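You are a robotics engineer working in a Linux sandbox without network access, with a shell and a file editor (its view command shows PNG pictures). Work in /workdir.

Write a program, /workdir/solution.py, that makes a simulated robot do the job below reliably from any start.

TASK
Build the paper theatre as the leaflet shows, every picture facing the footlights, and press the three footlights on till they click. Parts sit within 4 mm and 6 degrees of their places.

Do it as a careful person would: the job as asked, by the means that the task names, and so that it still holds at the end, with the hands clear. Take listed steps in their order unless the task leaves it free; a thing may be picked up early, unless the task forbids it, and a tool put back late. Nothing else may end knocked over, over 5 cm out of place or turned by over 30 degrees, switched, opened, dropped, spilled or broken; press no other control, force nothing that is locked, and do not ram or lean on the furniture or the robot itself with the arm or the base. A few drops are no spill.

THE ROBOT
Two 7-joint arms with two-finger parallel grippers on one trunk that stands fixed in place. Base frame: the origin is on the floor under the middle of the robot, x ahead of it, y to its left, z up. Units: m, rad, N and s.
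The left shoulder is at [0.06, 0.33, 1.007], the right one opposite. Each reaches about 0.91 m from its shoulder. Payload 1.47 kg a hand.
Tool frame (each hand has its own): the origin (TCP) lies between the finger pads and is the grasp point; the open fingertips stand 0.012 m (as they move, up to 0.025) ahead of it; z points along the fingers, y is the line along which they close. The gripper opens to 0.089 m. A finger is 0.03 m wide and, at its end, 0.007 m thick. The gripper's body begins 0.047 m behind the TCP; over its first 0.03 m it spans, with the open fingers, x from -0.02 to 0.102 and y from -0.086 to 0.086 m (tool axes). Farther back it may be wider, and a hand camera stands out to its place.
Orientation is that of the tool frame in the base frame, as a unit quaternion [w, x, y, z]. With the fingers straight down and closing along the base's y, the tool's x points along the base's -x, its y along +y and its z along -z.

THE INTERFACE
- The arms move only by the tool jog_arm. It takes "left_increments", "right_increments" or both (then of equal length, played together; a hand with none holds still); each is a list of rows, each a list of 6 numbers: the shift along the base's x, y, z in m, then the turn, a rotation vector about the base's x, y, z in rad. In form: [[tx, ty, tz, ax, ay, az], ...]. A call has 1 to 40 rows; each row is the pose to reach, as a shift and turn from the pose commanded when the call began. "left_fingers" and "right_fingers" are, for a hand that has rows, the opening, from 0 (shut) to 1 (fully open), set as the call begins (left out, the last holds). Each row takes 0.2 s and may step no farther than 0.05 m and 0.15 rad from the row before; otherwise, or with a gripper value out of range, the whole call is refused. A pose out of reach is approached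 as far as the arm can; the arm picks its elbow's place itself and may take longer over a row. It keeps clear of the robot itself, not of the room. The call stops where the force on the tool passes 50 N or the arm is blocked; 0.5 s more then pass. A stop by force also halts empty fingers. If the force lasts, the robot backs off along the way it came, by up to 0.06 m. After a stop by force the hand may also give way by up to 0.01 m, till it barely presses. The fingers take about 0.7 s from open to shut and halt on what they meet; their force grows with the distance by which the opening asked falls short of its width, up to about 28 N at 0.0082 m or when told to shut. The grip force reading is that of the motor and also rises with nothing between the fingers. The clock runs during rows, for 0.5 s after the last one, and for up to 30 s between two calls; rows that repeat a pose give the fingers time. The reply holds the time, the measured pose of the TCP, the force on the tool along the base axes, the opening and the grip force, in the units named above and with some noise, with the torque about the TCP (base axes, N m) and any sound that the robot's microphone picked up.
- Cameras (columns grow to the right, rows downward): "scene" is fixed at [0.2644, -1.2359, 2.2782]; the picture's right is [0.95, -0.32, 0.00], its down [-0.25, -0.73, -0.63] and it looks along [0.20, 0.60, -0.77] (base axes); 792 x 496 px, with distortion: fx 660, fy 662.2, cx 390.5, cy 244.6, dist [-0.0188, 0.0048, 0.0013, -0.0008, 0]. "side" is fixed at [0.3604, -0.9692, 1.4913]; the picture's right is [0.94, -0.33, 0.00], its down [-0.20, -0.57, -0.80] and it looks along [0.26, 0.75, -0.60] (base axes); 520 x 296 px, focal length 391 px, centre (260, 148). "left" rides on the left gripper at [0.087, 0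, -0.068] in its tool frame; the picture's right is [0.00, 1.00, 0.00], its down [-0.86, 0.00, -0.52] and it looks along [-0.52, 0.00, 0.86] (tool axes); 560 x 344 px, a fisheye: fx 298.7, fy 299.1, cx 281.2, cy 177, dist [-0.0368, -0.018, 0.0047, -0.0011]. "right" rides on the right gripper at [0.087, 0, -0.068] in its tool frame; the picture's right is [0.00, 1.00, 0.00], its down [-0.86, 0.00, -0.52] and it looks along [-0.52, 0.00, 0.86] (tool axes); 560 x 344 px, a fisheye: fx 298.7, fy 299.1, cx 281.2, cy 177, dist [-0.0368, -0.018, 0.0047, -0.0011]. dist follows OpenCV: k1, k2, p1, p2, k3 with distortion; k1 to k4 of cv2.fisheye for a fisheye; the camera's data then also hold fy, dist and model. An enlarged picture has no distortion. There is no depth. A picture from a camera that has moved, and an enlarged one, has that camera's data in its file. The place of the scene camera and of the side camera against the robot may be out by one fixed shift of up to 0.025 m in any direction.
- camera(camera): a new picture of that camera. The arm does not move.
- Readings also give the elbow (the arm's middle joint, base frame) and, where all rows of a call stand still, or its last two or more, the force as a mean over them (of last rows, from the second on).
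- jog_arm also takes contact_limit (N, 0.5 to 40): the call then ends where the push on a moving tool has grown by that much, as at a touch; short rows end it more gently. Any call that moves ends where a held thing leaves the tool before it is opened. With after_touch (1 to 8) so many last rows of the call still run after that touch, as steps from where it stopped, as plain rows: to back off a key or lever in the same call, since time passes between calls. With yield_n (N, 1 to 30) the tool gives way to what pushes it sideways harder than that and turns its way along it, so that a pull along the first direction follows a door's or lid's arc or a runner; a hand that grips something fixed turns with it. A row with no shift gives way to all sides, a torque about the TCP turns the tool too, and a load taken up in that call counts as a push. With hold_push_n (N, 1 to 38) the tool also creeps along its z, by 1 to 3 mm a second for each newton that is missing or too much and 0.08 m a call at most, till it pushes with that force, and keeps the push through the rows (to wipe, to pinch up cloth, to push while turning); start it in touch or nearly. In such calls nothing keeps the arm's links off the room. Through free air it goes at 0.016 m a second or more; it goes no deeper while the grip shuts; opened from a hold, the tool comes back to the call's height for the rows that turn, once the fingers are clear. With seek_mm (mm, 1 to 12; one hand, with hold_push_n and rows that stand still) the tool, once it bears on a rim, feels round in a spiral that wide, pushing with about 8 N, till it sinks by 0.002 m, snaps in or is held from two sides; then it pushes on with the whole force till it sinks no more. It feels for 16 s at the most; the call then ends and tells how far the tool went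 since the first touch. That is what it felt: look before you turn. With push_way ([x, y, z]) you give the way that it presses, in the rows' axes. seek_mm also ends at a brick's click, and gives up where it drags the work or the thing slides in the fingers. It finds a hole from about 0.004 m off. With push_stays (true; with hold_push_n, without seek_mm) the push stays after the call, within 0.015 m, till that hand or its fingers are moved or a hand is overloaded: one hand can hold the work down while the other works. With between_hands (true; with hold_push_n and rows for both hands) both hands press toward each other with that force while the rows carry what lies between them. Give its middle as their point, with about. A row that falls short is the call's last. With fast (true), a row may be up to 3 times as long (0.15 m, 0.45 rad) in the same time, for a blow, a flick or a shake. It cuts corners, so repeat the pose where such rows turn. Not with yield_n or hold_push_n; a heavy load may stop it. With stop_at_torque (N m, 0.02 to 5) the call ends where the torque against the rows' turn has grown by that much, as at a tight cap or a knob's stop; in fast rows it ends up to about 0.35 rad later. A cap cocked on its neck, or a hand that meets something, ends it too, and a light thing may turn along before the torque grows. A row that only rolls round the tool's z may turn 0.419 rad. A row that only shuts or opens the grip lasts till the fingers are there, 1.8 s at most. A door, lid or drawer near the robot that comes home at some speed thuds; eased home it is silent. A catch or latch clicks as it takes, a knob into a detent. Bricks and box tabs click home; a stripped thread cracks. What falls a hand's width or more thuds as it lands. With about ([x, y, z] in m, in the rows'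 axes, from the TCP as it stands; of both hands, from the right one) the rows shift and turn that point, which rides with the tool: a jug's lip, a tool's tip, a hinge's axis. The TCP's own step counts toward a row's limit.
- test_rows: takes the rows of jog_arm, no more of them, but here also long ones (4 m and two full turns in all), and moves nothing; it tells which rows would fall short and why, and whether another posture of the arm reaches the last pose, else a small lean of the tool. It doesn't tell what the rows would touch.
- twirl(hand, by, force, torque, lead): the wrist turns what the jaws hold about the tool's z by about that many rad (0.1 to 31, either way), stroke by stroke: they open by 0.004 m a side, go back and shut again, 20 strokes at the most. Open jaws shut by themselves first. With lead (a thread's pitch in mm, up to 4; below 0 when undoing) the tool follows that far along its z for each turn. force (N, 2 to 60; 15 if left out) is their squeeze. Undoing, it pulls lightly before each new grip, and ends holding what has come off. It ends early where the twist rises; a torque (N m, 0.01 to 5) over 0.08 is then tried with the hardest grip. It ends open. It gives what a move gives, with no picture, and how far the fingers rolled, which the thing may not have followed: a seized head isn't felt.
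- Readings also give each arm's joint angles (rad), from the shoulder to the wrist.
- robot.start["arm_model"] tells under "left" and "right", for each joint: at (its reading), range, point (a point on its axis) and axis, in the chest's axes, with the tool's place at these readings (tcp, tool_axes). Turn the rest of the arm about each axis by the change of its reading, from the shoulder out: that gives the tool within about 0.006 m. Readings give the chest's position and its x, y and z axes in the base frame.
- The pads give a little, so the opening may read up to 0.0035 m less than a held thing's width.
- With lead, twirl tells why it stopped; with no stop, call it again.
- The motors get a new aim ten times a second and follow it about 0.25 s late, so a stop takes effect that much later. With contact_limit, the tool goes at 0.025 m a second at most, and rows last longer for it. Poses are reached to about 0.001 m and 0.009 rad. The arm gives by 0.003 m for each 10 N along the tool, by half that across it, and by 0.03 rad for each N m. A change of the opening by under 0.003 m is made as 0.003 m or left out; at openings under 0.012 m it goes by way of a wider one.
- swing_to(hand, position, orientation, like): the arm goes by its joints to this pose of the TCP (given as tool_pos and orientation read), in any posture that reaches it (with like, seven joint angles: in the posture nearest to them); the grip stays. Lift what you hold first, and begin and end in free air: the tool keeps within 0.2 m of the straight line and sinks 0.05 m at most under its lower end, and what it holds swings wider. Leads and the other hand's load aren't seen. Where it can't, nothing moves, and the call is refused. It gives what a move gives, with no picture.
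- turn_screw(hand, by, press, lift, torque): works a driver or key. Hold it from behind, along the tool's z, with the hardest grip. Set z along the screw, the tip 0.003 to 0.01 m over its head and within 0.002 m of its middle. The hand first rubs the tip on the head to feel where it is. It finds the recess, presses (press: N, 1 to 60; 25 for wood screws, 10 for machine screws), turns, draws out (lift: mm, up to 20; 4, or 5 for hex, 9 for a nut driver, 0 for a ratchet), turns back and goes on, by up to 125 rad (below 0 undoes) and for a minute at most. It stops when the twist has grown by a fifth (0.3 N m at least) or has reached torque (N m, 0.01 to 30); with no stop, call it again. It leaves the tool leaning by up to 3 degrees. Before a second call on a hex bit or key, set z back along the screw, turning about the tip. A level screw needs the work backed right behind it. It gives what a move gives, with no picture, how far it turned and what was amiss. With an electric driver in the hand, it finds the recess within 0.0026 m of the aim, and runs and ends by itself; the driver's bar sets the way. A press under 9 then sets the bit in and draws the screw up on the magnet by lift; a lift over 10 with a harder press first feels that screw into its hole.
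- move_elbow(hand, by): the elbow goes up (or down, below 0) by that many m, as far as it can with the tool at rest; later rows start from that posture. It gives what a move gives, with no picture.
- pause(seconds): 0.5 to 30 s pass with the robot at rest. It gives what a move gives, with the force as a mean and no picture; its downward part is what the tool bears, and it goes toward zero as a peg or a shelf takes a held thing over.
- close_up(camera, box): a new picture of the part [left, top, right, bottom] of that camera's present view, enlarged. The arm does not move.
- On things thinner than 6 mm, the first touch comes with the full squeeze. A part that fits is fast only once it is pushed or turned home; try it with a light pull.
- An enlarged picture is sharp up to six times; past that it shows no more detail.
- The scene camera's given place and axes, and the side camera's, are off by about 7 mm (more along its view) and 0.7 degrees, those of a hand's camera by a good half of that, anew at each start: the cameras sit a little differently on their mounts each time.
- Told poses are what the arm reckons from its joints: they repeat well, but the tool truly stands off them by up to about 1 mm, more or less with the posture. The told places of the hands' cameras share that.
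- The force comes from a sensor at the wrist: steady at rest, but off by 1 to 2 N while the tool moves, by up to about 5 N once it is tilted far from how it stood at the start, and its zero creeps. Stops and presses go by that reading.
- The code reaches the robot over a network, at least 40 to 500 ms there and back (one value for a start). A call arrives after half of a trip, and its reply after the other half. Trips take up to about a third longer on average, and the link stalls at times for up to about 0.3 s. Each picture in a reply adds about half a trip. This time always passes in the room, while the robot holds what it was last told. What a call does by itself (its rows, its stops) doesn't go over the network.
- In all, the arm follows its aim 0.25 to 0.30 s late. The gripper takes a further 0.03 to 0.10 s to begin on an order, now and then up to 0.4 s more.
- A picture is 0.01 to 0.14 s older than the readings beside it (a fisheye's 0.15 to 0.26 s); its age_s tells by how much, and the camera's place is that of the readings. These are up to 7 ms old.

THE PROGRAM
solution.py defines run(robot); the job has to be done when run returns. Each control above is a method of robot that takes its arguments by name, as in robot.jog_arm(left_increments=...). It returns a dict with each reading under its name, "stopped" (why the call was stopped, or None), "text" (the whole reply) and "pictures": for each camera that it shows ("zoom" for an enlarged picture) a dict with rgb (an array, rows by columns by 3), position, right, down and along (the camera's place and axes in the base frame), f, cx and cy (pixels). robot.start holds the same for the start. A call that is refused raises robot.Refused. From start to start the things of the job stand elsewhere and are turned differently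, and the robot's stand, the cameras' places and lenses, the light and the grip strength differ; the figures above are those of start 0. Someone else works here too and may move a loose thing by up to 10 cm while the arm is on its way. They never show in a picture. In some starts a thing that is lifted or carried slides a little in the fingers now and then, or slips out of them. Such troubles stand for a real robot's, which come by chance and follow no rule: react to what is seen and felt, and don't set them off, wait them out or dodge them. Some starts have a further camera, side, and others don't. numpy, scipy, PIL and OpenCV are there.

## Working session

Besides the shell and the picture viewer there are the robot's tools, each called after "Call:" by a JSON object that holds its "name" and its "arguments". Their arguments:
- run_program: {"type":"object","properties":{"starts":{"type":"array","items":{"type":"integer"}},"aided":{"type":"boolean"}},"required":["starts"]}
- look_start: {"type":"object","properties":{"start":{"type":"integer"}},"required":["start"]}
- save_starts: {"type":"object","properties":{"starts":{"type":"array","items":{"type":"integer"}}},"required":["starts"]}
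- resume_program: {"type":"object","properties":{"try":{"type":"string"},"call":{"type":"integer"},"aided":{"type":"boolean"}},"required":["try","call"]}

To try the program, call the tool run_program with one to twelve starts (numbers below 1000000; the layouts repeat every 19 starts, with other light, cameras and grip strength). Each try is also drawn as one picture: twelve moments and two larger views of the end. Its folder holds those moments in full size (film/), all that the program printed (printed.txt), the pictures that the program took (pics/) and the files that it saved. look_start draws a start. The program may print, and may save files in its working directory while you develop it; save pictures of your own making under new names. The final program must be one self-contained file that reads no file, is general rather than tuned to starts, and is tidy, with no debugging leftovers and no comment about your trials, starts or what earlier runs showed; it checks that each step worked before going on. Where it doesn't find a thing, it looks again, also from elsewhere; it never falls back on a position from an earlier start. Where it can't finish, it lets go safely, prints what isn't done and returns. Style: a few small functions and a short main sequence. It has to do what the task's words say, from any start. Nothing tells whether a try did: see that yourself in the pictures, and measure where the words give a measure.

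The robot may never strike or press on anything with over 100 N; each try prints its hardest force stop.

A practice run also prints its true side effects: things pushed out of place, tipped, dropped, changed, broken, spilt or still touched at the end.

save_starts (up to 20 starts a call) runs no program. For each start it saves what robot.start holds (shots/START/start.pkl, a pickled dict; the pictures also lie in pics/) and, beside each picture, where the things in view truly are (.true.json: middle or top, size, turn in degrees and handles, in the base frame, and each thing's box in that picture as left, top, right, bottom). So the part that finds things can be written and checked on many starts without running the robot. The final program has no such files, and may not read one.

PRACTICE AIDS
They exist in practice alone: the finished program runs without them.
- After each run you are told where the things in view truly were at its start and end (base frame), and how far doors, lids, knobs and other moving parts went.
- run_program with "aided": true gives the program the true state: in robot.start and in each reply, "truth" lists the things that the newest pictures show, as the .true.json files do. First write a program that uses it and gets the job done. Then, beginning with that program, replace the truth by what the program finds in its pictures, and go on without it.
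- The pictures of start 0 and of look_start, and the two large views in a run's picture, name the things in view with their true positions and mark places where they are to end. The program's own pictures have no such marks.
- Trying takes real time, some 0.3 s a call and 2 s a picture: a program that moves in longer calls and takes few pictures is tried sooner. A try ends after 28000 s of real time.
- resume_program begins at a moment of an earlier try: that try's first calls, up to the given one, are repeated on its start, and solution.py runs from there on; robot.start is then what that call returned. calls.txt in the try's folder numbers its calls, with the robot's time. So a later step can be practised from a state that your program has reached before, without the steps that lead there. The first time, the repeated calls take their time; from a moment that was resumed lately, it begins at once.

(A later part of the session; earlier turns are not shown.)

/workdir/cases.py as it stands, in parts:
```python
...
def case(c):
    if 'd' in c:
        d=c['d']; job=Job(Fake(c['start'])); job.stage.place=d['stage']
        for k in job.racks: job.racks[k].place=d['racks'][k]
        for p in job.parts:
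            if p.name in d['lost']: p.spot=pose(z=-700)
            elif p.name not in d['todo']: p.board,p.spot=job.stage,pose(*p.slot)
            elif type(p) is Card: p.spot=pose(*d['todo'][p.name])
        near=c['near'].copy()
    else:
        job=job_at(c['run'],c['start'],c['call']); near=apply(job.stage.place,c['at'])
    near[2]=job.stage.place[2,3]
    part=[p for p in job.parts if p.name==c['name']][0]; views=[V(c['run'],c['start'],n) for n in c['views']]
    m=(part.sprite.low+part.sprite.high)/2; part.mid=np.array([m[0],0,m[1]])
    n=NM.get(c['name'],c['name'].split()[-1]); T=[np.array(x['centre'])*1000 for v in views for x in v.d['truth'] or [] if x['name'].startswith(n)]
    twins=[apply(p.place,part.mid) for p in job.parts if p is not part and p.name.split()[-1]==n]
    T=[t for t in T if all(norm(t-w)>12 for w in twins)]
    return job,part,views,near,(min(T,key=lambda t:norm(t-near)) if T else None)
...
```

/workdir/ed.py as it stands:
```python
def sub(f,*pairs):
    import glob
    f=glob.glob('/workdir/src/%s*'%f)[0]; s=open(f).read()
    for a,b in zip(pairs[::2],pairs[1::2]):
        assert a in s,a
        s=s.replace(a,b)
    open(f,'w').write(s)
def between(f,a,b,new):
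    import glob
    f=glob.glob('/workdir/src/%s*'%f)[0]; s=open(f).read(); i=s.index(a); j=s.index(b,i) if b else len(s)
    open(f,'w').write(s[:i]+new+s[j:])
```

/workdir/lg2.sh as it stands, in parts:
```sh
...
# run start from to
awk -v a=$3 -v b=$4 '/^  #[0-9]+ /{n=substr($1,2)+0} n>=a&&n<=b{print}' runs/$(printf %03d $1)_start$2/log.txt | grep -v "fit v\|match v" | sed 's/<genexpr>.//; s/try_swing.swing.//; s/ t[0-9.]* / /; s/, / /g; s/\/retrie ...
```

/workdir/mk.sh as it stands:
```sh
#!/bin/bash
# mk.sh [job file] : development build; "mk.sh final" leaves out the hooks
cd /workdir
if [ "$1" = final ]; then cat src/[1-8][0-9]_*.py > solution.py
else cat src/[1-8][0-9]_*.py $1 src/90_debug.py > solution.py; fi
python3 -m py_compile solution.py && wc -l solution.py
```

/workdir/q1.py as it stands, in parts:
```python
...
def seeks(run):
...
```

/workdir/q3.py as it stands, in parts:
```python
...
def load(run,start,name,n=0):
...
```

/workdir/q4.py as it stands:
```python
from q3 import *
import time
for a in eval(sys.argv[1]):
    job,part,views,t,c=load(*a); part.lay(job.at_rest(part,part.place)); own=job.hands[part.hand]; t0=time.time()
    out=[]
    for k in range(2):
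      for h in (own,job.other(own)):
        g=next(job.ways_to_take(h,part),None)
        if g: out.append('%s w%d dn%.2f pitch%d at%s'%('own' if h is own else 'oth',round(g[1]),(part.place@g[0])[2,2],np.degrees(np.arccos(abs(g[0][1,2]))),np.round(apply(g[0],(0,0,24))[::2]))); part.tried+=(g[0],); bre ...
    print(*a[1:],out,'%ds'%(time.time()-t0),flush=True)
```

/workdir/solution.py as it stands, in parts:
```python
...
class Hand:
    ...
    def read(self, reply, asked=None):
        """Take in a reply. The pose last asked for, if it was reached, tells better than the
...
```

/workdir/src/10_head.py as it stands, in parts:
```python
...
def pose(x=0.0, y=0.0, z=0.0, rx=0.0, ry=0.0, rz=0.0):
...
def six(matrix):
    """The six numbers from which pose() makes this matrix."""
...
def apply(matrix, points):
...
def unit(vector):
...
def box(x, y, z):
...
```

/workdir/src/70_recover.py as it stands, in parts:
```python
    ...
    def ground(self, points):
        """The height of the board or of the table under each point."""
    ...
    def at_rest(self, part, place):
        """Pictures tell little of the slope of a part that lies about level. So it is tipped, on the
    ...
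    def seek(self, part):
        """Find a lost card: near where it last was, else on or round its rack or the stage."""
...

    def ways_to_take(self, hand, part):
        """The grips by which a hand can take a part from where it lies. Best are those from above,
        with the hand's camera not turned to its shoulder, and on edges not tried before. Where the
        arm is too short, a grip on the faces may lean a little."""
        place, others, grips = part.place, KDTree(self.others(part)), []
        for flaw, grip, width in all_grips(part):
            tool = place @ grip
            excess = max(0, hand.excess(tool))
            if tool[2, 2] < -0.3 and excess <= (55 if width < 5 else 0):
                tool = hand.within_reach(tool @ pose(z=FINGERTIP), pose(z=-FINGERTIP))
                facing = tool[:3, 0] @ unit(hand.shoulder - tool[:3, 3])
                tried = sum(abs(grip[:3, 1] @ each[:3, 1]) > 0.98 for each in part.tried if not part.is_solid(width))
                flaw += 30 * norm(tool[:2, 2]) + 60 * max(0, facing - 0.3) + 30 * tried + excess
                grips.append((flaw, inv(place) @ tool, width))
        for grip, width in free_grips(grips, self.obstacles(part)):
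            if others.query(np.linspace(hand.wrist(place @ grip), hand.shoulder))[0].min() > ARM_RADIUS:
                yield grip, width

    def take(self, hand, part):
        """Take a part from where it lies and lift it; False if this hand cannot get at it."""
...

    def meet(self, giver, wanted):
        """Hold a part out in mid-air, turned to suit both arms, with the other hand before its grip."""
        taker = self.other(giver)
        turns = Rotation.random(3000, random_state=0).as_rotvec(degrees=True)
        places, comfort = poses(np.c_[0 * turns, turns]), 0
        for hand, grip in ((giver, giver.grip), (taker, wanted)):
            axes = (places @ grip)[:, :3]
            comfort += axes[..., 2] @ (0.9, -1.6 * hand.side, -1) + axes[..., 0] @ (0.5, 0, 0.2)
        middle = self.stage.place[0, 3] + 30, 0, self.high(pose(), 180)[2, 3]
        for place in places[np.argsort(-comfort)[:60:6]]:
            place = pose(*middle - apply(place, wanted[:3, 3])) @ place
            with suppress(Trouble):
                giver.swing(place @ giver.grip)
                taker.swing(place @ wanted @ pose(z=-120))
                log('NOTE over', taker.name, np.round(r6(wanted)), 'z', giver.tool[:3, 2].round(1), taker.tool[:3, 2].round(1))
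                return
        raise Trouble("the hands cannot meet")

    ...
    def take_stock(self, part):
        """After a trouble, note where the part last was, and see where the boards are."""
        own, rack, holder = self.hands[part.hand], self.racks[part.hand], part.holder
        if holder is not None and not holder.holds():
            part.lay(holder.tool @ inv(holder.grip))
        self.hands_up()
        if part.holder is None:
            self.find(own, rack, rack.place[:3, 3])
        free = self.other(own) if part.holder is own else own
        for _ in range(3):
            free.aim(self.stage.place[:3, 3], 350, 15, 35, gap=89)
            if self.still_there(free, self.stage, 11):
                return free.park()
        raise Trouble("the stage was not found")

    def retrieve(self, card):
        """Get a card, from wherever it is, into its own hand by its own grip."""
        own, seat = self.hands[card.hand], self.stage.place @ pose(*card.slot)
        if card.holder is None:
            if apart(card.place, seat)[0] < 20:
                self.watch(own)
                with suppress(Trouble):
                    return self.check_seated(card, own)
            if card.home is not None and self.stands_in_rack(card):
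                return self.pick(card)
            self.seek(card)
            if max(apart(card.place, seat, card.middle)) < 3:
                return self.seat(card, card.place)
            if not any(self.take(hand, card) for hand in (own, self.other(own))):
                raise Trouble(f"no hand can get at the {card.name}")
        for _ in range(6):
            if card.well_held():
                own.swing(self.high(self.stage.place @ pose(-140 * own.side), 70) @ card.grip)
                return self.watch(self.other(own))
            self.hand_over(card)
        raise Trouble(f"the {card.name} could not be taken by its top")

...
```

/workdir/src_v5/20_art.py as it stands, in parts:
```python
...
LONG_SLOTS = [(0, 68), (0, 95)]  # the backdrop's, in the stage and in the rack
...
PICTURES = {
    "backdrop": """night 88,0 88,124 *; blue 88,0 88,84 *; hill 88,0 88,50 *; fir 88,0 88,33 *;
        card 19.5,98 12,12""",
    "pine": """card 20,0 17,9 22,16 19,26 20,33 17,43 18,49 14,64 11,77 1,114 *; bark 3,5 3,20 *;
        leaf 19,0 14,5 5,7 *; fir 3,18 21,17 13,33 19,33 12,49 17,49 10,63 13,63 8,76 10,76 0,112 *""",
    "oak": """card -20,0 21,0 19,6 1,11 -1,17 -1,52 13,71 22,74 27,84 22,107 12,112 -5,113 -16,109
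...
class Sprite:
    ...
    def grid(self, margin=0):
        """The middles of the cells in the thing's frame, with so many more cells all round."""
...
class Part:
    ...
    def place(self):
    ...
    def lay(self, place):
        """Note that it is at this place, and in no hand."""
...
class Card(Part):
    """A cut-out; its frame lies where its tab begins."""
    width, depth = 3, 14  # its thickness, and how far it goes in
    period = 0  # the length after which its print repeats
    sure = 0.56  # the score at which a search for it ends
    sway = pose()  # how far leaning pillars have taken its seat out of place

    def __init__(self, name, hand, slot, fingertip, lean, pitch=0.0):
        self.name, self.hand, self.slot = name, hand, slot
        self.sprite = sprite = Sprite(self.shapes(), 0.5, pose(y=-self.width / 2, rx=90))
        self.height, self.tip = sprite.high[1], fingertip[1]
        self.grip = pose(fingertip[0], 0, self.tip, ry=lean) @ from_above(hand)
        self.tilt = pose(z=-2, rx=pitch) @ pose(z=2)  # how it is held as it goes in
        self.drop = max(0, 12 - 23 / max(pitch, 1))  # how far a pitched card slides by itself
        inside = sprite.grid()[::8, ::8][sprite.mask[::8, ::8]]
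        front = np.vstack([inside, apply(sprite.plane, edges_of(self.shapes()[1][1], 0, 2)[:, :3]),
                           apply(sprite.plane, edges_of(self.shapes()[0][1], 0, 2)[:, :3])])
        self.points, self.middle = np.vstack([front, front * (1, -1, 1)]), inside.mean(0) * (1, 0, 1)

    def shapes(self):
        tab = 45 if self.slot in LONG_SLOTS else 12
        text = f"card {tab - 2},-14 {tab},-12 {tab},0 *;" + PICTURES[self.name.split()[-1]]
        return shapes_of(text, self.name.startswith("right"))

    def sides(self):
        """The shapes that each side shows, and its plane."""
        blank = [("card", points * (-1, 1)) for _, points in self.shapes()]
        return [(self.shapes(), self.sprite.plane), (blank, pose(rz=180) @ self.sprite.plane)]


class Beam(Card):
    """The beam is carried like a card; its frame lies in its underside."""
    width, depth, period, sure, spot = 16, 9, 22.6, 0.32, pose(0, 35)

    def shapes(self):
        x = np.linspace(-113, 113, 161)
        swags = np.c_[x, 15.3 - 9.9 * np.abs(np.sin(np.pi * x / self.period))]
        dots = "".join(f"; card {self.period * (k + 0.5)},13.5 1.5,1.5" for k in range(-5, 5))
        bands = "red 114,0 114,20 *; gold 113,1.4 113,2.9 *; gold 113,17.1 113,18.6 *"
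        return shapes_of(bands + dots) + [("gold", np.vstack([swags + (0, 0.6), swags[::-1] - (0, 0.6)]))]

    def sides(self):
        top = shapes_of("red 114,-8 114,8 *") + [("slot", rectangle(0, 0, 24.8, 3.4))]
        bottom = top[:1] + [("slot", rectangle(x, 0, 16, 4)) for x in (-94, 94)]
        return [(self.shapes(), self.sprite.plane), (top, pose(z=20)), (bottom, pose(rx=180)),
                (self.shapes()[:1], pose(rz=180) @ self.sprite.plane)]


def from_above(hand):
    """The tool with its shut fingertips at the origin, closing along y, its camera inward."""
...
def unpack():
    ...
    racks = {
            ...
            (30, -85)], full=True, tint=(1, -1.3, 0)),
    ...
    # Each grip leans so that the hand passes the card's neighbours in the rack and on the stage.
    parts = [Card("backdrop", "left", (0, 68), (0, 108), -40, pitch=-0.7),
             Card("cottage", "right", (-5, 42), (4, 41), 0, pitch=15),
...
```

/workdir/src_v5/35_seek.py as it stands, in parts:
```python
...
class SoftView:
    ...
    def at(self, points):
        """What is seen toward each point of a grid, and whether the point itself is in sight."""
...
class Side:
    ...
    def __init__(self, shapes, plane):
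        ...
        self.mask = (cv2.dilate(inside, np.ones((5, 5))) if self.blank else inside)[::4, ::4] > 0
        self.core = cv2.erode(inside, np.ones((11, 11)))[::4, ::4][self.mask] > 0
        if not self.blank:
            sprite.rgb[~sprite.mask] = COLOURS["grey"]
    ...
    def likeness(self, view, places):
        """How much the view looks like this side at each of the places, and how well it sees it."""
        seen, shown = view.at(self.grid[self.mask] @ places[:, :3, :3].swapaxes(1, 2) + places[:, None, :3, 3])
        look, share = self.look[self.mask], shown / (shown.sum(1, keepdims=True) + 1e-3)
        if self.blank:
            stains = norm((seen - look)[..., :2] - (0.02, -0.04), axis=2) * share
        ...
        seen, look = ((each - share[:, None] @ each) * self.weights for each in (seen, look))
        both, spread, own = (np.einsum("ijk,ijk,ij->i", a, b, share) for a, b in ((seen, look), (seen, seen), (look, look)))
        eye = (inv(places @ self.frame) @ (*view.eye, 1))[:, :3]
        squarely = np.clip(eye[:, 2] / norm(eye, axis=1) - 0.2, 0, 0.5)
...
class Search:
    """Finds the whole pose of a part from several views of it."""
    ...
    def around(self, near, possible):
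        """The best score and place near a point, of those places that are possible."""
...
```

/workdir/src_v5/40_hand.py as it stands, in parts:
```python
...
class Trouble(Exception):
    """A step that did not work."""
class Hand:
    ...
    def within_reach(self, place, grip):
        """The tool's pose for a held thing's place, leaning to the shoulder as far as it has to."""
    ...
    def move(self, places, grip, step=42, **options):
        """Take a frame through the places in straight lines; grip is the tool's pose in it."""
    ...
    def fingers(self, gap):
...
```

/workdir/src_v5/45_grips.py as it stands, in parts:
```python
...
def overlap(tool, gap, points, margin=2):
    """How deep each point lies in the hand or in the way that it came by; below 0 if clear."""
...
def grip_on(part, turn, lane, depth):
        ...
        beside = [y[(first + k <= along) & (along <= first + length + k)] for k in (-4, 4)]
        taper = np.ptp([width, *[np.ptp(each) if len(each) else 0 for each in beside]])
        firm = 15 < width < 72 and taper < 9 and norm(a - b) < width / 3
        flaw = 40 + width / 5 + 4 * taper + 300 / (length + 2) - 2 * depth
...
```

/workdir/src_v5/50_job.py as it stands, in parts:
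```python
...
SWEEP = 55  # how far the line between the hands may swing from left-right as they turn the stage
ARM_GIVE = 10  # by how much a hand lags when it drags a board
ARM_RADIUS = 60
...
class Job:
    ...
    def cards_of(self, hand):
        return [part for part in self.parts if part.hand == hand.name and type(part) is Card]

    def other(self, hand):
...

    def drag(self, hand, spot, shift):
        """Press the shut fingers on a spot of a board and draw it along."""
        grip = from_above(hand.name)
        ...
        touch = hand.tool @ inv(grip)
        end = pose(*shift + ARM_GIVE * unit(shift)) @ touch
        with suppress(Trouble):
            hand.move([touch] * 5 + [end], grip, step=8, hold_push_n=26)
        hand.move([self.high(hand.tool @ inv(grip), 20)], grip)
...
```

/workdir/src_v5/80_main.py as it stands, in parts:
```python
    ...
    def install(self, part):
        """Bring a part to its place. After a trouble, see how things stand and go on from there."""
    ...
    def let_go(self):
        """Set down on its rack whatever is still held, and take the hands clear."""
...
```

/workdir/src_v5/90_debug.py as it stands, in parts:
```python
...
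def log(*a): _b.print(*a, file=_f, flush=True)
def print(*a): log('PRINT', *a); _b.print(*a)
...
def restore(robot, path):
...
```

```bash
cd /workdir && python3 - <<'E'
from ed import *
sub('35','''        self.core = cv2.erode(inside, np.ones((11, 11)))[::4, ::4][self.mask] > 0
''','''        self.some = self.mask & (np.random.default_rng(0).random(self.mask.shape) < 1000 / self.mask.sum())
        self.core = cv2.erode(inside, np.ones((11, 11)))[::4, ::4][self.some] > 0
''','''        seen, shown = view.at(self.grid[self.mask] @ places[:, :3, :3].swapaxes(1, 2) + places[:, None, :3, 3])
        look, share = self.look[self.mask], shown / (shown.sum(1, keepdims=True) + 1e-3)
''','''        seen, shown = view.at(self.grid[self.some] @ places[:, :3, :3].swapaxes(1, 2) + places[:, None, :3, 3])
        look, share = self.look[self.some], np.float32(shown / (shown.sum(1, keepdims=True) + 1e-3))
''','''        both, spread, own = (np.einsum("ijk,ijk,ij->i", a, b, share) for a, b in ((seen, look), (seen, seen), (look, look)))
''','''        both, spread, own = ((share[:, None] @ each).sum((1, 2)) for each in (seen * look, seen ** 2, look ** 2))
''')
sub('50','''    def drag(self, hand, spot, shift):
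        """Press the shut fingers on a spot of a board and draw it along."""''','''    def drag(self, hand, spot, shift, push=26):
        """Press the shut fingers on a spot of a thing, with so many N, and draw it along."""''',
'ARM_GIVE * unit(shift)','ARM_GIVE * push * unit(shift)','hold_push_n=26','hold_push_n=push',
'ARM_GIVE = 10  # by how much a hand lags when it drags a board','ARM_GIVE = 0.385  # by how much a hand lags when it drags a thing, for each N that it presses on it')
sub('70','''    def ways_to_take(''','''    def draw_clear(self, card):
        """Draw a card that lies about level to the nearest place where it lies flat with room for the
        fingers all round, and find it again. False if it has that room, or cannot be given it."""
        hand, points, others = self.hands[card.hand], apply(card.place, card.points), self.others(card)
        foot = pose(*points[points[:, 2] < points[:, 2].min() + 6].mean(0), rz=-90)
        room, nearest = box((-12, 12), (-12, 12), [0]), KDTree(others[:, :2])

        def will_do(shift):
            way = np.vstack([points + shift * share for share in (0.3, 0.6)])
            tools = [hand.within_reach(place, from_above(hand.name)) for place in (foot, pose(*shift) @ foot)]
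            return (self.ground(np.vstack(points + shift + room[:, None])).max() < foot[2, 3]
                    and self.ground(apply(card.place, card.middle) + shift + room).min() > foot[2, 3] - 9
                    and (self.ground(way) < way[:, 2] + 4).all()
                    and nearest.query((points + shift)[:, :2])[0].min() > 12
                    and all(overlap(tool, 0, others).max() < 0 for tool in tools))

        shifts = sorted(box(range(-60, 61, 6), range(-60, 61, 6), [0]), key=norm)
        shift = next(filter(will_do, shifts), shifts[0])
        if abs(card.place[2, 1]) < 0.85 or not shift.any():
            return False
        log('NOTE drag', shift)
        self.drag(hand, foot, shift, push=7)
        card.lay(pose(*shift) @ card.place)
        self.seek(card)
        return True

    def ways_to_take(''',
'''            if not any(self.take(hand, card) for hand in (own, self.other(own))):
                raise Trouble(f"no hand can get at the {card.name}")
''','''            self.take_up(card)
''',
'''    def meet(''','''    def take_up(self, card):
        """Take a card up with either hand. It is given room first if it cannot be had otherwise."""
        own = self.hands[card.hand]
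        if card.tried:
            self.draw_clear(card)
        for _ in range(2):
            if self.take(own, card) or self.take(self.other(own), card):
                return
            if not self.draw_clear(card):
                break
        raise Trouble(f"no hand can get at the {card.name}")

    def meet(''',
'''            part.lay(holder.tool @ inv(holder.grip))
''','''            holder.fingers(holder.gap + 20 * (holder.gap > 5))  # it may still hang loose between them
            part.lay(holder.tool @ inv(holder.grip))
''')
E
cat > q6.py <<'E'
from q3 import *
import time
S.Job.drag=lambda s,h,f,sh,push: print(sh[:2].astype(int),'foot',np.round(apply(inv(P.place),f[:3,3])[::2]).astype(int),end=' ')
S.Job.seek=lambda s,c:0
S.log=lambda *a:0
for run in (53,54):
  for c in seeks(run):
    if c['n']>0 or 'light' in c['name']: continue
    job,P,views,t,c=load(run,c['start'],c['name']); P.lay(job.at_rest(P,P.place))
    if t is None or norm(apply(P.place,P.mid)-t)>8 or abs(P.place[2,1])<0.85: continue
    print(run,c['start'],c['name'],'z%d'%t[2],end=' '); job.draw_clear(P); print('|',end=' ')
E
time python3 q6.py
python3 - <<'E' 2>&1 | tail -40 | cut -c1-150
from q3 import *
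import time
for a in [(54,16,'right pine'),(54,0,'backdrop'),(54,9,'backdrop'),(54,15,'backdrop')]:
    job,part,views,t,c=load(*a)
    near=np.array([*t[:2],770.]); t0=time.time()
    o=job.others(part)
    s=Search(part,views,o); r=s.around(near,S.partial(job.possible,part,S.KDTree(o)))
    print(a,c['score'],c['found'],round(r[0],2),six(r[1]).round(),(apply(r[1],part.mid)-t).round(1),round(time.time()-t0))
E
```

```text
53 11 left pine z766 | 53 12 left oak z741 | 53 14 left pillar z754 [ 48 -42] foot [ 19 116] | 53 16 fox z771 | 53 18 cottage z767 [  0 -24] foot [ 1 42] | 53 18 deer z760 [24  6] foot [-3 20] | 53 18 right oak z771 | 53 18 right pillar z780 | 53 2 hare z771 [-6 12] foot [-1  8] | 53 4 right pine z767 [-36 -42] foot [ 4 82] | 53 4 fox z753 | 53 6 deer z770 | 53 6 left pillar z771 | 53 7 right oak z760 [12  0] foot [ 1 50] | 53 8 fox z760 | 54 0 backdrop z741 [6 0] foot [-1 55] | 54 11 left pine z760 | 54 13 cottage z767 [  0 -48] foot [9 1] | 54 15 backdrop z760 | 54 16 right pine z741 [  0 -12] foot [ 0 37] | 54 16 right pillar z779 | 54 18 left oak z768 | 54 18 left fern z760 | 54 2 right pine z753 [  0 -42] foot [ 1 99] | 54 2 toadstool z760 | 54 2 right pillar z781 | 54 3 left pillar z767 | 54 5 cottage z770 [-12  12] foot [18 17] | 54 5 left oak z782 | (54, 16, 'right pine') 0.81 [748.0, -488.0, 742.0, -60.0, -76.0, 62.0] 0.81 [ 748. -488.  742.  -59.  -76.   61.] [0.5 0.1 1. ] 45
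(54, 0, 'backdrop') 0.76 [695.0, -154.0, 747.0, -73.0, 72.0, -69.0] 0.76 [ 695. -154.  746.  -72.   72.  -69.] [ 0.  -0.4  1.9] 58
(54, 9, 'backdrop') 0.31 [753.0, 224.0, 766.0, 23.0, -23.0, -91.0] 0.35 [753. 224. 766.  22. -23. -91.] [-0.3  0.5 -0.6] 59
(54, 15, 'backdrop') 0.57 [843.0, 193.0, 760.0, 69.0, -69.0, -69.0] 0.59 [843. 193. 760.  69. -69. -69.] [ 0.1 -0.3  0.2] 56
real	0m23.511s
user	0m23.540s
sys	0m0.152s
```

```bash
cd /workdir && python3 - <<'E'
from ed import *
sub('70','''            holder.fingers(holder.gap + 20 * (holder.gap > 5))  # it may still hang loose between them
            part.lay(holder.tool @ inv(holder.grip))
''','''            part.lay(holder.tool @ inv(holder.grip))
            if holder.gap > 5:  # it may still hang loose between the fingers
                holder.fingers(min(holder.gap + 20, 89))
''')
sub('20','''    width, depth = 3, 14  # its thickness, and how far it goes in
''','''    width, depth, tab = 3, 14, 12  # its thickness, how far it goes in, and half its tab's length
''','''        tab = 45 if self.slot in LONG_SLOTS else 12
        text = f"card {tab - 2},-14 {tab},-12 {tab},0 *;" + PICTURES[self.name.split()[-1]]
''','''        text = f"card {self.tab - 2},-14 {self.tab},-12 {self.tab},0 *;" + PICTURES[self.name.split()[-1]]
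''','''class Beam(Card):''','''class Backdrop(Card):
    tab, sure = 45, 0.42


class Beam(Card):''','Card("backdrop"','Backdrop("backdrop"')
sub('50','type(part) is Card','type(part) in (Card, Backdrop)')
sub('90','type(p) is Card','type(p) in (Card, Backdrop)')
E
sed -i 's/type(p) is Card/type(p) in (Card,S.Backdrop)/' cases.py
cat e.py; grep -n "NOTE drop" runs/054_start16/log.txt; ls runs/054_start16/ck*|head -8; grep -n "gap + ROOM\|width + ROOM" src/[1-8]*
```

```text
FROM=17
def run(robot):
    job=restore(robot,'046_start36/ck86'); c=job.parts[1]; h=job.hands['right']
    _pick=Job.pick
    def pick(job,card):
        Job.pick=_pick; c.holder=h; h.grip=c.grip; raise Trouble('slipped')
    Job.pick=pick
    job.install(c); job.let_go()
229:NOTE drop 152 [374. 169. 156.]
545:NOTE drop 424 [-246.   40.  174.]
885:NOTE drop 740 [234. 175. 153.]
runs/054_start16/ck121.pkl
runs/054_start16/ck141.pkl
runs/054_start16/ck152.pkl
runs/054_start16/ck332.pkl
runs/054_start16/ck352.pkl
runs/054_start16/ck372.pkl
runs/054_start16/ck392.pkl
runs/054_start16/ck413.pkl
src/45_grips.py:83:        if overlap(grip, width + ROOM, obstacles).max() < 0:
src/45_grips.py:95:        choices = np.vstack([taken, hand_points(card.grip, card.width + ROOM)]), taken
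src/45_grips.py:101:            gaps = width + ROOM + np.arange(0, 25, 4)
src/70_recover.py:137:        hand.move([self.high(before, 25)], pose(), gap=width + ROOM)
src/70_recover.py:198:        giver.fingers(giver.gap + ROOM)
src/80_main.py:39:            hand.fingers(hand.gap + ROOM)
```

```bash
cd /workdir && python3 - <<'E'
from ed import *
sub('70','''                holder.fingers(min(holder.gap + 20, 89))
''','''                holder.move([pose(z=60) @ holder.tool], pose())
                holder.fingers(min(holder.gap + 45, 89))
''')
E
cat > e.py <<'E'
FROM=16
def run(robot):
    job=restore(robot,'054_start16/ck152'); c=job.parts[3]; h=job.hands['right']
    _pick=Job.pick
    def pick(job,card):
        Job.pick=_pick; c.holder=h; h.grip=c.grip; raise Trouble('slipped')
    Job.pick=pick
    job.install(c); job.let_go()
E
./mk.sh e.py
```

```text
1768 solution.py
```

Call:
{"name": "resume_program", "arguments": {"try": "054_start16", "call": 152, "aided": true}}

```text
start 16: the program ran to its end; ended at 1229 s after 366 calls; force stops 0; side effects: none; picture: runs/055_start16/film.png
truly, at the start (base frame, m): theatre stage middle [0.635, -0.036, 0.758], turned 15.0 degrees; night sky backdrop middle [0.718, 0.235, 0.814], turned -90.0 degrees; pine cut-out middle [0.66, 0.31, 0.81], turned -90.0 degrees; pine cut-out middle [0.732, -0.419, 0.81], turned -88.0 degrees; cottage cut-out middle [0.603, -0.273, 0.782], turned -88.0 degrees; left oak cut-out middle [0.732, -0.351, 0.809], turned -88.0 degrees; right oak cut-out middle [0.658, 0.163, 0.809], turned -90.0 degrees; deer cut-out middle [0.595, 0.236, 0.785], turned -90.0 degrees; fern cut-out middle [0.595, 0.31, 0.77], turned -90.0 degrees; fern cut-out middle [0.607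, -0.413, 0.77], turned -88.0 degrees; fox cut-out middle [0.595, 0.16, 0.774], turned -90.0 degrees; toadstool cut-out middle [0.605, -0.343, 0.769], turned -88.0 degrees; hare cut-out middle [0.54, 0.31, 0.773], turned -90.0 degrees; left curtain pillar middle [0.658, 0.233, 0.819], turned -90.0 degrees; right curtain pillar middle [0.729, -0.266, 0.819], turned -88.0 degrees; star crest middle [0.54, 0.205, 0.768], turned -90.0 degrees
truly, at the end (base frame, m): theatre stage middle [0.539, -0.05, 0.758], turned -87.0 degrees; night sky backdrop middle [0.607, -0.047, 0.825], turned -87.0 degrees; pine cut-out middle [0.579, 0.012, 0.821], turned -87.0 degrees; pine cut-out middle [0.702, -0.491, 0.741], turned 68.0 degrees; cottage cut-out middle [0.581, -0.043, 0.793], turned -87.0 degrees; left oak cut-out middle [0.732, -0.351, 0.809], turned -88.0 degrees; right oak cut-out middle [0.658, 0.163, 0.809], turned -90.0 degrees; deer cut-out middle [0.595, 0.236, 0.785], turned -90.0 degrees; fern cut-out middle [0.595, 0.31, 0.77], turned -90.0 degrees; fern cut-out middle [0.607, -0.413, 0.77], turned -88.0 degrees; fox cut-out middle [0.595, 0.16, 0.774], turned -90.0 degrees; toadstool cut-out middle [0.605, -0.343, 0.769], turned -88.0 degrees; hare cut-out middle [0.54, 0.31, 0.773], turned -90.0 degrees; left curtain pillar middle [0.658, 0.233, 0.819], turned -90.0 degrees; right curtain pillar middle [0.73, -0.266, 0.819], turned -88.0 degrees; star crest middle [0.54, 0.205, 0.768], turned -90.0 degrees
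Trouble with the right pine: slipped
Trouble with the right pine: the fingers missed the right pine
Trouble with the right pine: the fingers missed the right pine
Trouble with the right pine: the fingers missed the right pine
Trouble with the right pine: the fingers missed the right pine
Trouble with the right pine: the fingers missed the right pine
<run_path>.Trouble: the right pine could not be put in
```

```bash
cd /workdir && grep -e "NOTE" -e "take/take_up\|drag" runs/055_start16/log.txt | grep -v stands | sed 's/<genexpr>.//; s/try_swing.swing.//; s/ t[0-9.]* / /; s/, / /g; s/\/retrieve//; s/\/take_up//; s/ q \[.*\]//' | cut -c1-150 | grep -v 'shut.*gap [0-9.]* 0\.[0-5] *$' | grep -v swing | head -60
```

```text
NOTE seek 0.81 [6 7 8 9 10 11] [ 748. -488.  742.  -59.  -76.   61.]
NOTE take right [ -11.  -24.   96. -100.   77.  -10.] 28 down -0.56
  #192 r take n3 at [640.8 -516.3 955.3] e [0.4 -0.4 0.4 -0.1 -0.2 -0.3] F [0.0 0.2 -0.6] gap 40.0 0.1 
  #193 r take n9 at [640.8 -515.6 778.5] e [0.4 0.3 0.7 -0.1 -0.2 -0.3] F [-0.4 0.3 -1.0] gap 40.0 0.0 
  #194 r take n33 at [653.5 -502.6 765.9] e [-2.8 -3.7 3.7 -0.1 0.2 0.0] F [-0.1 -0.2 0.1] gap 40.0 0.1 stopped in row 28 
  #196 r fingers/shut/take n2 at [652.4 -502.6 766.4] e [-0.8 0.0 0.4 -0.0 -0.0 -0.1] F [-0.8 0.2 0.4] gap 32.8 1.1 
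  #206 r fingers/shut/take n2 at [652.7 -502.0 766.5] e [-0.2 0.7 0.1 -0.0 -0.0 -0.0] F [-1.3 0.7 2.9] gap 25.9 0.7 
  #208 r fingers/shut/take n2 at [652.8 -502.4 766.7] e [-0.1 0.2 0.3 -0.4 -0.1 -0.1] F [-0.6 0.3 2.2] gap 24.8 1.3 
  #210 r fingers/shut/take n2 at [652.7 -503.0 766.9] e [-0.3 -0.4 0.3 -0.0 0.2 -0.1] F [-0.6 -0.4 3.1] gap 23.0 1.5 
  #212 r fingers/shut/take n2 at [652.2 -503.1 767.0] e [-0.7 -0.2 0.4 0.1 -0.1 -0.1] F [-1.7 -0.1 3.8] gap 22.0 2.5 
NOTE seek 0.82 [17 18 19 20 21 22] [ 751. -485.  742.  -58.  -78.   64.]
NOTE drag [ 12. -12.   0.]
  #249 r drag/draw_clear n26 at [714.2 -488.0 773.5] e [0.2 -0.3 -0.2 0.2 -0.1 -0.0] F [-0.4 0.5 -0.1] gap 0.0 22.5 
  #250 r drag/draw_clear n2 at [714.1 -488.3 767.4] e [0.1 -0.6 7.7 0.2 -0.1 -0.0] F [0.3 0.6 0.5] gap 0.0 23.1 stopped in row 2 (
  #251 r drag/draw_clear n15 at [728.1 -500.7 767.4] e [0.1 1.5 0.0 -0.1 -0.2 -0.0] F [-2.4 2.9 8.2] gap 0.0 21.3 
  #252 r drag/draw_clear n9 at [727.4 -500.8 970.3] e [0.0 -0.3 -4.2 -0.0 -0.1 -0.2] F [-0.1 0.5 -0.2] gap 0.0 22.4 
NOTE seek 0.85 [23 24 25 26 27 28] [ 761. -493.  742.  -63.  -75.   68.]
NOTE take right [ -5. -19.  27. -42. 117. 111.] 71 down -0.98
  #274 r take n3 at [731.0 -496.2 954.7] e [-0.7 0.7 -0.2 -0.1 -0.1 -0.3] F [0.2 0.8 -0.2] gap 83.5 0.1 
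  #275 r take n9 at [731.2 -496.7 781.6] e [-0.5 0.2 -0.4 0.1 -0.1 0.2] F [0.0 0.3 0.4] gap 83.5 0.1 
  #276 r take n33 at [735.5 -500.8 757.0] e [0.7 0.6 2.4 -0.0 -0.0 0.2] F [0.2 0.5 1.2] gap 83.9 0.3 stopped in row 33 
  #277 r fingers/shut/take n2 at [735.3 -501.1 758.0] e [-0.2 -0.3 1.0 0.0 -0.0 -0.2] F [-0.5 0.2 2.2] gap 81.4 1.2 
  #278 r fingers/shut/take n2 at [735.7 -500.9 759.4] e [0.3 -0.0 2.1 -0.0 0.0 0.0] F [-0.5 0.5 4.3] gap 76.7 1.3 
  #286 r fingers/shut/take n2 at [736.1 -500.7 761.4] e [0.2 0.0 1.7 -0.1 -0.1 0.0] F [1.5 0.6 3.2] gap 69.8 0.6 
  #288 r fingers/shut/take n2 at [735.5 -500.6 761.2] e [-0.3 0.2 1.0 -0.0 -0.0 0.0] F [-0.1 0.9 4.0] gap 69.5 1.3 
  #291 r fingers/shut/take n2 at [734.6 -500.6 760.8] e [-0.7 0.0 -0.3 -0.0 -0.0 -0.1] F [0.0 0.1 0.3] gap 71.6 0.8 
  #293 r fingers/shut/take n2 at [735.4 -500.4 761.4] e [0.2 0.2 -0.1 0.0 0.1 -0.1] F [-0.1 0.9 0.3] gap 69.5 0.8 
NOTE seek 0.85 [34 35 36 37 38 39] [ 757. -496.  742.  -65.  -71.   63.]
NOTE drag [ 0. -6.  0.]
  #331 r drag/draw_clear n26 at [718.9 -493.8 773.8] e [-0.4 0.6 0.1 0.1 0.4 -0.3] F [-0.6 1.2 -0.4] gap 0.0 20.2 
  #332 r drag/draw_clear n2 at [720.3 -494.8 767.4] e [1.0 -0.4 7.7 0.1 0.2 -0.3] F [-0.3 0.3 0.3] gap 0.0 21.0 stopped in row 2 (
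  #333 r drag/draw_clear n13 at [721.6 -500.9 767.2] e [1.3 2.6 -0.2 0.1 -0.2 0.2] F [-1.0 3.5 7.4] gap 0.0 22.3 
  #334 r drag/draw_clear n9 at [719.7 -503.2 970.0] e [-1.5 -2.4 -4.5 0.1 0.2 -0.2] F [0.1 0.5 0.0] gap 0.0 20.9 
NOTE seek 0.86 [40 41 42 43 44 45] [ 758. -499.  741.  -66.  -71.   64.]
NOTE take right [ -5. -19.  27. -42. 117. 111.] 71 down -0.98
  #356 r take n3 at [728.5 -499.7 953.8] e [-0.4 0.2 -1.1 0.3 -0.1 0.4] F [-0.2 0.4 -0.7] gap 82.8 0.1 
  #357 r take n9 at [728.6 -499.6 781.8] e [-0.3 0.3 -0.2 0.3 -0.1 0.2] F [0.0 0.8 -0.1] gap 82.8 0.0 
  #358 r take n33 at [731.4 -504.2 757.4] e [-0.1 0.5 2.8 0.2 -0.1 0.3] F [-0.5 0.8 0.7] gap 83.2 0.2 stopped in row 33 
  #360 r fingers/shut/take n2 at [731.7 -504.9 759.6] e [0.3 -0.7 2.2 -0.1 0.1 -0.1] F [-0.7 0.1 3.0] gap 76.3 1.1 
  #362 r fingers/shut/take n2 at [732.1 -504.2 759.5] e [0.5 0.3 1.4 -0.0 0.1 0.0] F [-1.1 0.9 4.6] gap 75.2 1.4 
  #372 r fingers/shut/take n2 at [732.2 -504.4 761.9] e [-0.2 -0.2 1.3 0.1 0.0 -0.0] F [-0.8 1.0 3.6] gap 68.0 1.6 
  #375 r fingers/shut/take n2 at [732.0 -504.0 761.3] e [-0.2 0.3 -0.2 0.0 0.0 -0.0] F [-0.5 0.8 0.3] gap 69.8 0.6 
  #376 r fingers/shut/take n2 at [732.5 -504.2 762.7] e [0.3 -0.0 1.2 -0.0 -0.1 -0.0] F [0.2 0.5 2.4] gap 64.1 0.8 
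NOTE seek 0.84 [51 52 53 54 55 56] [ 754. -501.  742.  -69.  -66.   60.]
NOTE take right [ -5. -19.  27. -42. 117. 111.] 71 down -0.98
  #415 r take n3 at [723.8 -499.8 955.3] e [-0.8 -0.6 0.4 0.1 0.0 0.1] F [-0.3 0.0 -0.4] gap 82.8 0.1 
  #416 r take n9 at [724.5 -499.7 782.3] e [-0.1 -0.5 0.3 0.1 0.0 0.1] F [-0.2 -0.4 -0.3] gap 82.8 0.1 
  #417 r take n33 at [726.1 -504.3 757.2] e [-0.6 0.0 2.6 0.1 0.0 0.1] F [0.2 0.2 0.3] gap 82.8 0.5 stopped in row 33 
  #419 r fingers/shut/take n2 at [726.2 -504.7 759.2] e [0.2 -0.4 1.8 0.0 0.0 0.0] F [-1.6 0.5 3.4] gap 77.0 1.7 
  #421 r fingers/shut/take n2 at [726.1 -504.3 760.1] e [0.1 0.2 1.8 0.0 0.0 0.0] F [-0.5 0.8 1.2] gap 74.9 0.8 
  #423 r fingers/shut/take n2 at [726.7 -504.5 760.3] e [0.7 -0.1 1.5 -0.1 -0.0 -0.0] F [0.8 0.2 2.5] gap 74.2 0.6 
  #425 r fingers/shut/take n2 at [726.5 -504.3 760.7] e [0.4 0.1 1.4 0.0 0.0 0.0] F [0.5 0.7 2.4] gap 72.4 1.2 
  #427 r fingers/shut/take n2 at [726.9 -504.3 761.0] e [0.6 0.0 1.4 0.0 0.0 0.0] F [-0.3 0.4 2.7] gap 70.6 1.0 
  #429 r fingers/shut/take n2 at [726.1 -504.1 761.4] e [-0.2 0.2 1.4 0.0 0.0 0.0] F [-0.6 -0.3 4.1] gap 69.1 1.8 
  #432 r fingers/shut/take n2 at [725.9 -504.0 760.9] e [-0.2 0.2 -0.1 0.1 0.1 -0.0] F [-0.8 0.3 0.7] gap 70.9 0.7 
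NOTE seek 0.82 [62 63 64 65 66 67] [ 748. -504.  741.  -69.  -62.   52.]
NOTE drag [ 6. -6.  0.]
  #472 r drag/draw_clear n26 at [712.0 -494.4 773.2] e [0.3 -0.4 -0.5 0.2 0.3 -0.2] F [-0.2 0.1 0.1] gap 0.0 20.6 
  #473 r drag/draw_clear n2 at [712.9 -494.9 767.6] e [1.2 -0.9 7.9 0.2 0.3 -0.2] F [-0.5 0.3 0.1] gap 0.0 20.1 stopped in row 2 (
  #474 r drag/draw_clear n13 at [722.3 -501.4 767.2] e [1.5 1.4 -0.4 -0.1 -0.2 0.2] F [-1.9 2.3 7.8] gap 0.0 21.9 
```

```bash
cd /workdir && python3 - <<'E'
from ed import *
sub('45','''        taper = np.ptp([width, *[np.ptp(each) if len(each) else 0 for each in beside]])
''','''        ends = [(each.min(), each.max()) if len(each) else (0, 0) for each in (y[held], *beside)]
        taper = np.ptp(ends, axis=0).sum()
''')
sub('70','''        room, nearest = box((-12, 12), (-12, 12), [0]), KDTree(others[:, :2])
''','''        room = np.array([apply(pose(rz=turn), (25, 0, 0)) for turn in range(0, 360, 45)])
        nearest = KDTree(others[:, :2])
''','+ shift + room).min()','+ shift + room / 2).min()','[0].min() > 12','[0].min() > 15')
E
python3 q6.py; echo; python3 q4.py "[(54,16,'right pine'),(54,3,'left pillar'),(54,5,'left oak'),(54,2,'right pine'),(54,5,'cottage'),(53,14,'left pillar'),(53,6,'deer'),(53,16,'fox'),(53,18,'deer'),(53,2,'hare'),(54,2,'toadstool'),(54,18,'left fern'),(53,8,'fox'),(53,12,'left oak')]"
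```

```text
53 11 left pine z766 | 53 12 left oak z741 | 53 14 left pillar z754 [ 60 -60] foot [ 19 116] | 53 16 fox z771 | 53 18 cottage z767 [ 30 -36] foot [ 1 42] | 53 18 deer z760 [36  0] foot [-3 20] | 53 18 right oak z771 | 53 18 right pillar z780 | 53 2 hare z771 [-12  12] foot [-1  8] | 53 4 right pine z767 [-54 -48] foot [ 4 82] | 53 4 fox z753 | 53 6 deer z770 | 53 6 left pillar z771 | 53 7 right oak z760 [24  0] foot [ 1 50] | 53 8 fox z760 | 54 0 backdrop z741 [18  0] foot [-1 55] | 54 11 left pine z760 | 54 13 cottage z767 [  0 -48] foot [9 1] | 54 15 backdrop z760 | 54 16 right pine z741 [  0 -24] foot [ 0 37] | 54 16 right pillar z779 | 54 18 left oak z768 | 54 18 left fern z760 | 54 2 right pine z753 [  0 -54] foot [ 1 99] | 54 2 toadstool z760 | 54 2 right pillar z781 | 54 3 left pillar z767 | 54 5 cottage z770 [-18  12] foot [18 17] | 54 5 left oak z782 | 
16 right pine [] 2s
3 left pillar ['own w44 dn-0.97 pitch11 at[-4. 67.]', 'own w41 dn-0.95 pitch11 at[ 0. 71.]'] 1s
5 left oak ['own w17 dn-1.00 pitch22 at[-5. 45.]', 'own w17 dn-1.00 pitch22 at[-5. 45.]'] 1s
2 right pine ['own w42 dn-1.00 pitch11 at[ 3. 46.]', 'own w40 dn-0.83 pitch22 at[-0. 36.]'] 1s
5 cottage ['own w71 dn-0.99 pitch22 at[12. 23.]', 'own w70 dn-0.97 pitch11 at[ 2. 22.]'] 2s
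14 left pillar ['own w30 dn-0.66 pitch56 at[-1. 35.]', 'own w35 dn-0.82 pitch44 at[ 3. 34.]'] 1s
6 deer ['own w46 dn-0.91 pitch11 at[-0.  7.]', 'own w53 dn-0.92 pitch11 at[4. 8.]'] 2s
16 fox ['own w56 dn-0.98 pitch11 at[ 6. 14.]', 'own w48 dn-0.98 pitch11 at[ 1. 13.]'] 2s/workdir/q4.py:9: RuntimeWarning: invalid value encountered in arccos
  if g: out.append('%s w%d dn%.2f pitch%d at%s'%('own' if h is own else 'oth',round(g[1]),(part.place@g[0])[2,2],np.degrees(np.arccos(abs(g[0][1,2]))),np.round(apply(g[0],(0,0,24))[::2]))); part.tried+=(g[0],); break
Traceback (most recent call last):
  File "/workdir/q4.py", line 9, in <module>
    if g: out.append('%s w%d dn%.2f pitch%d at%s'%('own' if h is own else 'oth',round(g[1]),(part.place@g[0])[2,2],np.degrees(np.arccos(abs(g[0][1,2]))),np.round(apply(g[0],(0,0,24))[::2]))); part.tried+=(g[0],); break
                     ~~~~~~~~~~~~~~~~~~~~~~~~~~~~^~~~~~~~~~~~~~~~~~~~~~~~~~~~~~~~~~~~~~~~~~~~~~~~~~~~~~~~~~~~~~~~~~~~~~~~~~~~~~~~~~~~~~~~~~~~~~~~~~~~~~~~~~~~~~~~~~~~~~~~~~~~~~~~~~~~~~~~~~~~
ValueError: cannot convert float NaN to integer
```

```bash
cd /workdir && sed -i 's/np.arccos(abs(g\[0\]\[1,2\]))/np.arccos(min(1,abs(g[0][1,2])))/' q4.py && python3 q4.py "[(53,18,'deer'),(53,2,'hare'),(54,2,'toadstool'),(54,18,'left fern'),(53,8,'fox'),(53,12,'left oak')]"; ./mk.sh e.py
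```

```text
18 deer ['own w50 dn-1.00 pitch0 at[-3.  6.]', 'own w38 dn-0.98 pitch11 at[ 1. 22.]'] 1s
2 hare ['own w35 dn-1.00 pitch0 at[ 3. 22.]', 'own w57 dn-1.00 pitch0 at[ 5. 14.]'] 2s
2 toadstool ['own w47 dn-1.00 pitch0 at[-0.  9.]', 'own w48 dn-1.00 pitch0 at[0. 8.]'] 2s
18 left fern ['own w49 dn-1.00 pitch0 at[ 7. 10.]', 'own w50 dn-1.00 pitch0 at[-5.  7.]'] 2s
8 fox ['own w45 dn-1.00 pitch0 at[ 3. 18.]', 'own w48 dn-1.00 pitch0 at[ 1. 12.]'] 2s
12 left oak [] 2s
1770 solution.py
```

Call:
{"name": "resume_program", "arguments": {"try": "054_start16", "call": 152, "aided": true}}

```text
start 16: the program ran to its end; ended at 832 s after 202 calls; force stops 0; side effects: none; picture: runs/056_start16/film.png
truly, at the start (base frame, m): theatre stage middle [0.635, -0.036, 0.758], turned 15.0 degrees; night sky backdrop middle [0.718, 0.235, 0.814], turned -90.0 degrees; pine cut-out middle [0.66, 0.31, 0.81], turned -90.0 degrees; pine cut-out middle [0.732, -0.419, 0.81], turned -88.0 degrees; cottage cut-out middle [0.603, -0.273, 0.782], turned -88.0 degrees; left oak cut-out middle [0.732, -0.351, 0.809], turned -88.0 degrees; right oak cut-out middle [0.658, 0.163, 0.809], turned -90.0 degrees; deer cut-out middle [0.595, 0.236, 0.785], turned -90.0 degrees; fern cut-out middle [0.595, 0.31, 0.77], turned -90.0 degrees; fern cut-out middle [0.607, -0.413, 0.77], turned -88.0 degrees; fox cut-out middle [0.595, 0.16, 0.774], turned -90.0 degrees; toadstool cut-out middle [0.605, -0.343, 0.769], turned -88.0 degrees; hare cut-out middle [0.54, 0.31, 0.773], turned -90.0 degrees; left curtain pillar middle [0.658, 0.233, 0.819], turned -90.0 degrees; right curtain pillar middle [0.729, -0.266, 0.819], turned -88.0 degrees; star crest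 middle [0.54, 0.205, 0.768], turned -90.0 degrees
truly, at the end (base frame, m): theatre stage middle [0.539, -0.05, 0.758], turned -87.0 degrees; night sky backdrop middle [0.607, -0.047, 0.825], turned -87.0 degrees; pine cut-out middle [0.579, 0.012, 0.821], turned -87.0 degrees; pine cut-out middle [0.584, -0.107, 0.821], turned -87.0 degrees; cottage cut-out middle [0.581, -0.043, 0.793], turned -87.0 degrees; left oak cut-out middle [0.733, -0.351, 0.809], turned -88.0 degrees; right oak cut-out middle [0.658, 0.163, 0.809], turned -90.0 degrees; deer cut-out middle [0.595, 0.236, 0.785], turned -90.0 degrees; fern cut-out middle [0.595, 0.31, 0.77], turned -90.0 degrees; fern cut-out middle [0.607, -0.413, 0.77], turned -88.0 degrees; fox cut-out middle [0.595, 0.16, 0.774], turned -90.0 degrees; toadstool cut-out middle [0.605, -0.343, 0.769], turned -88.0 degrees; hare cut-out middle [0.54, 0.31, 0.773], turned -90.0 degrees; left curtain pillar middle [0.658, 0.233, 0.819], turned -90.0 degrees; right curtain pillar middle [0.731, -0.266, 0.819], turned -88.0 degrees; star crest middle [0.54, 0.205, 0.768], turned -90.0 degrees
Trouble with the right pine: slipped
Trouble with the right pine: the fingers missed the right pine
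```

```bash
cd /workdir && cat > mk.sh <<'E'
#!/bin/bash
# mk.sh [job file] : development build; "mk.sh final" leaves out the hooks
cd /workdir
if [ "$1" = final ]; then cat src/[1-8][0-9]_*.py | grep -v '^ *log(' | python3 -c "import sys;print(sys.stdin.read().rstrip())" > solution.py
else cat src/[1-8][0-9]_*.py $1 src/90_debug.py > solution.py; fi
python3 -m py_compile solution.py && wc -l solution.py
E
./mk.sh final; awk 'length>110{print FILENAME":"FNR":"length": "$0}' solution.py | cut -c13-; grep -n 'r6\|\.id\b\|log(' solution.py | grep -v np.log
cat > lint.py <<'E'
import ast,builtins,collections,re
src=open('/workdir/solution.py').read(); t=ast.parse(src)
top=set()
for n in t.body:
    if isinstance(n,(ast.FunctionDef,ast.ClassDef)): top.add(n.name)
    elif isinstance(n,(ast.Import,ast.ImportFrom)): top|={(a.asname or a.name) for a in n.names}
    else: top|={x.id for x in ast.walk(n) if isinstance(x,ast.Name) and isinstance(x.ctx,ast.Store)}
loads=collections.Counter(x.id for x in ast.walk(t) if isinstance(x,ast.Name) and isinstance(x.ctx,ast.Load))
attrs=collections.Counter(x.attr for x in ast.walk(t) if isinstance(x,ast.Attribute) and isinstance(x.ctx,ast.Load))
print('unused top',[n for n in top if not loads[n] and n!='run'])
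for c in t.body:
    for f in ([c] if isinstance(c,ast.FunctionDef) else [f for f in getattr(c,'body',[]) if isinstance(f,ast.FunctionDef)]):
        st={x.id for x in ast.walk(f) if isinstance(x,ast.Name) and isinstance(x.ctx,ast.Store)}|{a.arg for a in ast.walk(f) if isinstance(a,ast.arg)}|{g.name for g in ast.walk(f) if isinstance(g,ast.FunctionDef) and g is not f}|{h.name for h in ast.walk(f) if isinstance(h,ast.ExceptHandler)}
        ld={x.id for x in ast.walk(f) if isinstance(x,ast.Name) and isinstance(x.ctx,ast.Load)}
        if st-ld-{'_','self'}: print(f.name,'unused',st-ld-{'_','self'})
        if ld-st-top-set(dir(builtins)): print(f.name,'UNDEFINED',ld-st-top-set(dir(builtins)))
        if c is not f and not attrs[f.name] and f.name!='__init__': print('unused method',f.name)
        if f.end_lineno-f.lineno>24: print('long',f.name,f.end_lineno-f.lineno+1)
print('attrs set, never read',{x.attr for x in ast.walk(t) if isinstance(x,ast.Attribute) and isinstance(x.ctx,ast.Store)}-set(attrs))
E
python3 lint.py
```

```text
1654 solution.py
447:114:             [six(inv(place) @ view.camera @ mount @ inv(view.camera) @ seen) / spread for view, seen in sightings]
505:111:         seen, shown = view.at(self.grid[self.some] @ places[:, :3, :3].swapaxes(1, 2) + places[:, None, :3, 3])
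513:113:         both, spread, own = ((share[:, None] @ each).sum((1, 2)) for each in (seen * look, seen ** 2, look ** 2))
594:111:             return [place for _, place in sorted(found, key=lambda each: -each[0] - possible(each[1]))[:count]]
752:117:             return np.r_[six(inv(tool) @ self.tool_at(joints)) / (4, 4, 4, 1, 1, 1), 3 * (joints - EASY_POSTURE)[:6]]
754:113:         start = min((np.r_[EASY_POSTURE[:6], roll] for roll in range(-3, 4)), key=lambda each: norm(flaws(each)))
768:120:         return halvings and self.try_swing(halfway, middle, halvings - 1) and self.try_swing(tool, joints, halvings - 1)
887:111:              pose(z=part.tip, rz=turn) @ pose(ry=lean) @ pose(lane, 0, -4) @ from_above(part.hand), part.width)
1236:118:             _, seen = match(view, card.sprite, [stage.place @ seat @ pose(rx=k / 4) for k in range(-12, 13)], 3, mask)
1432:117:                 tried = sum(abs(grip[:3, 1] @ each[:3, 1]) > 0.98 for each in part.tried if not part.is_solid(width))
unused top []
long unpack 35
long swivel 28
attrs set, never read set()
```

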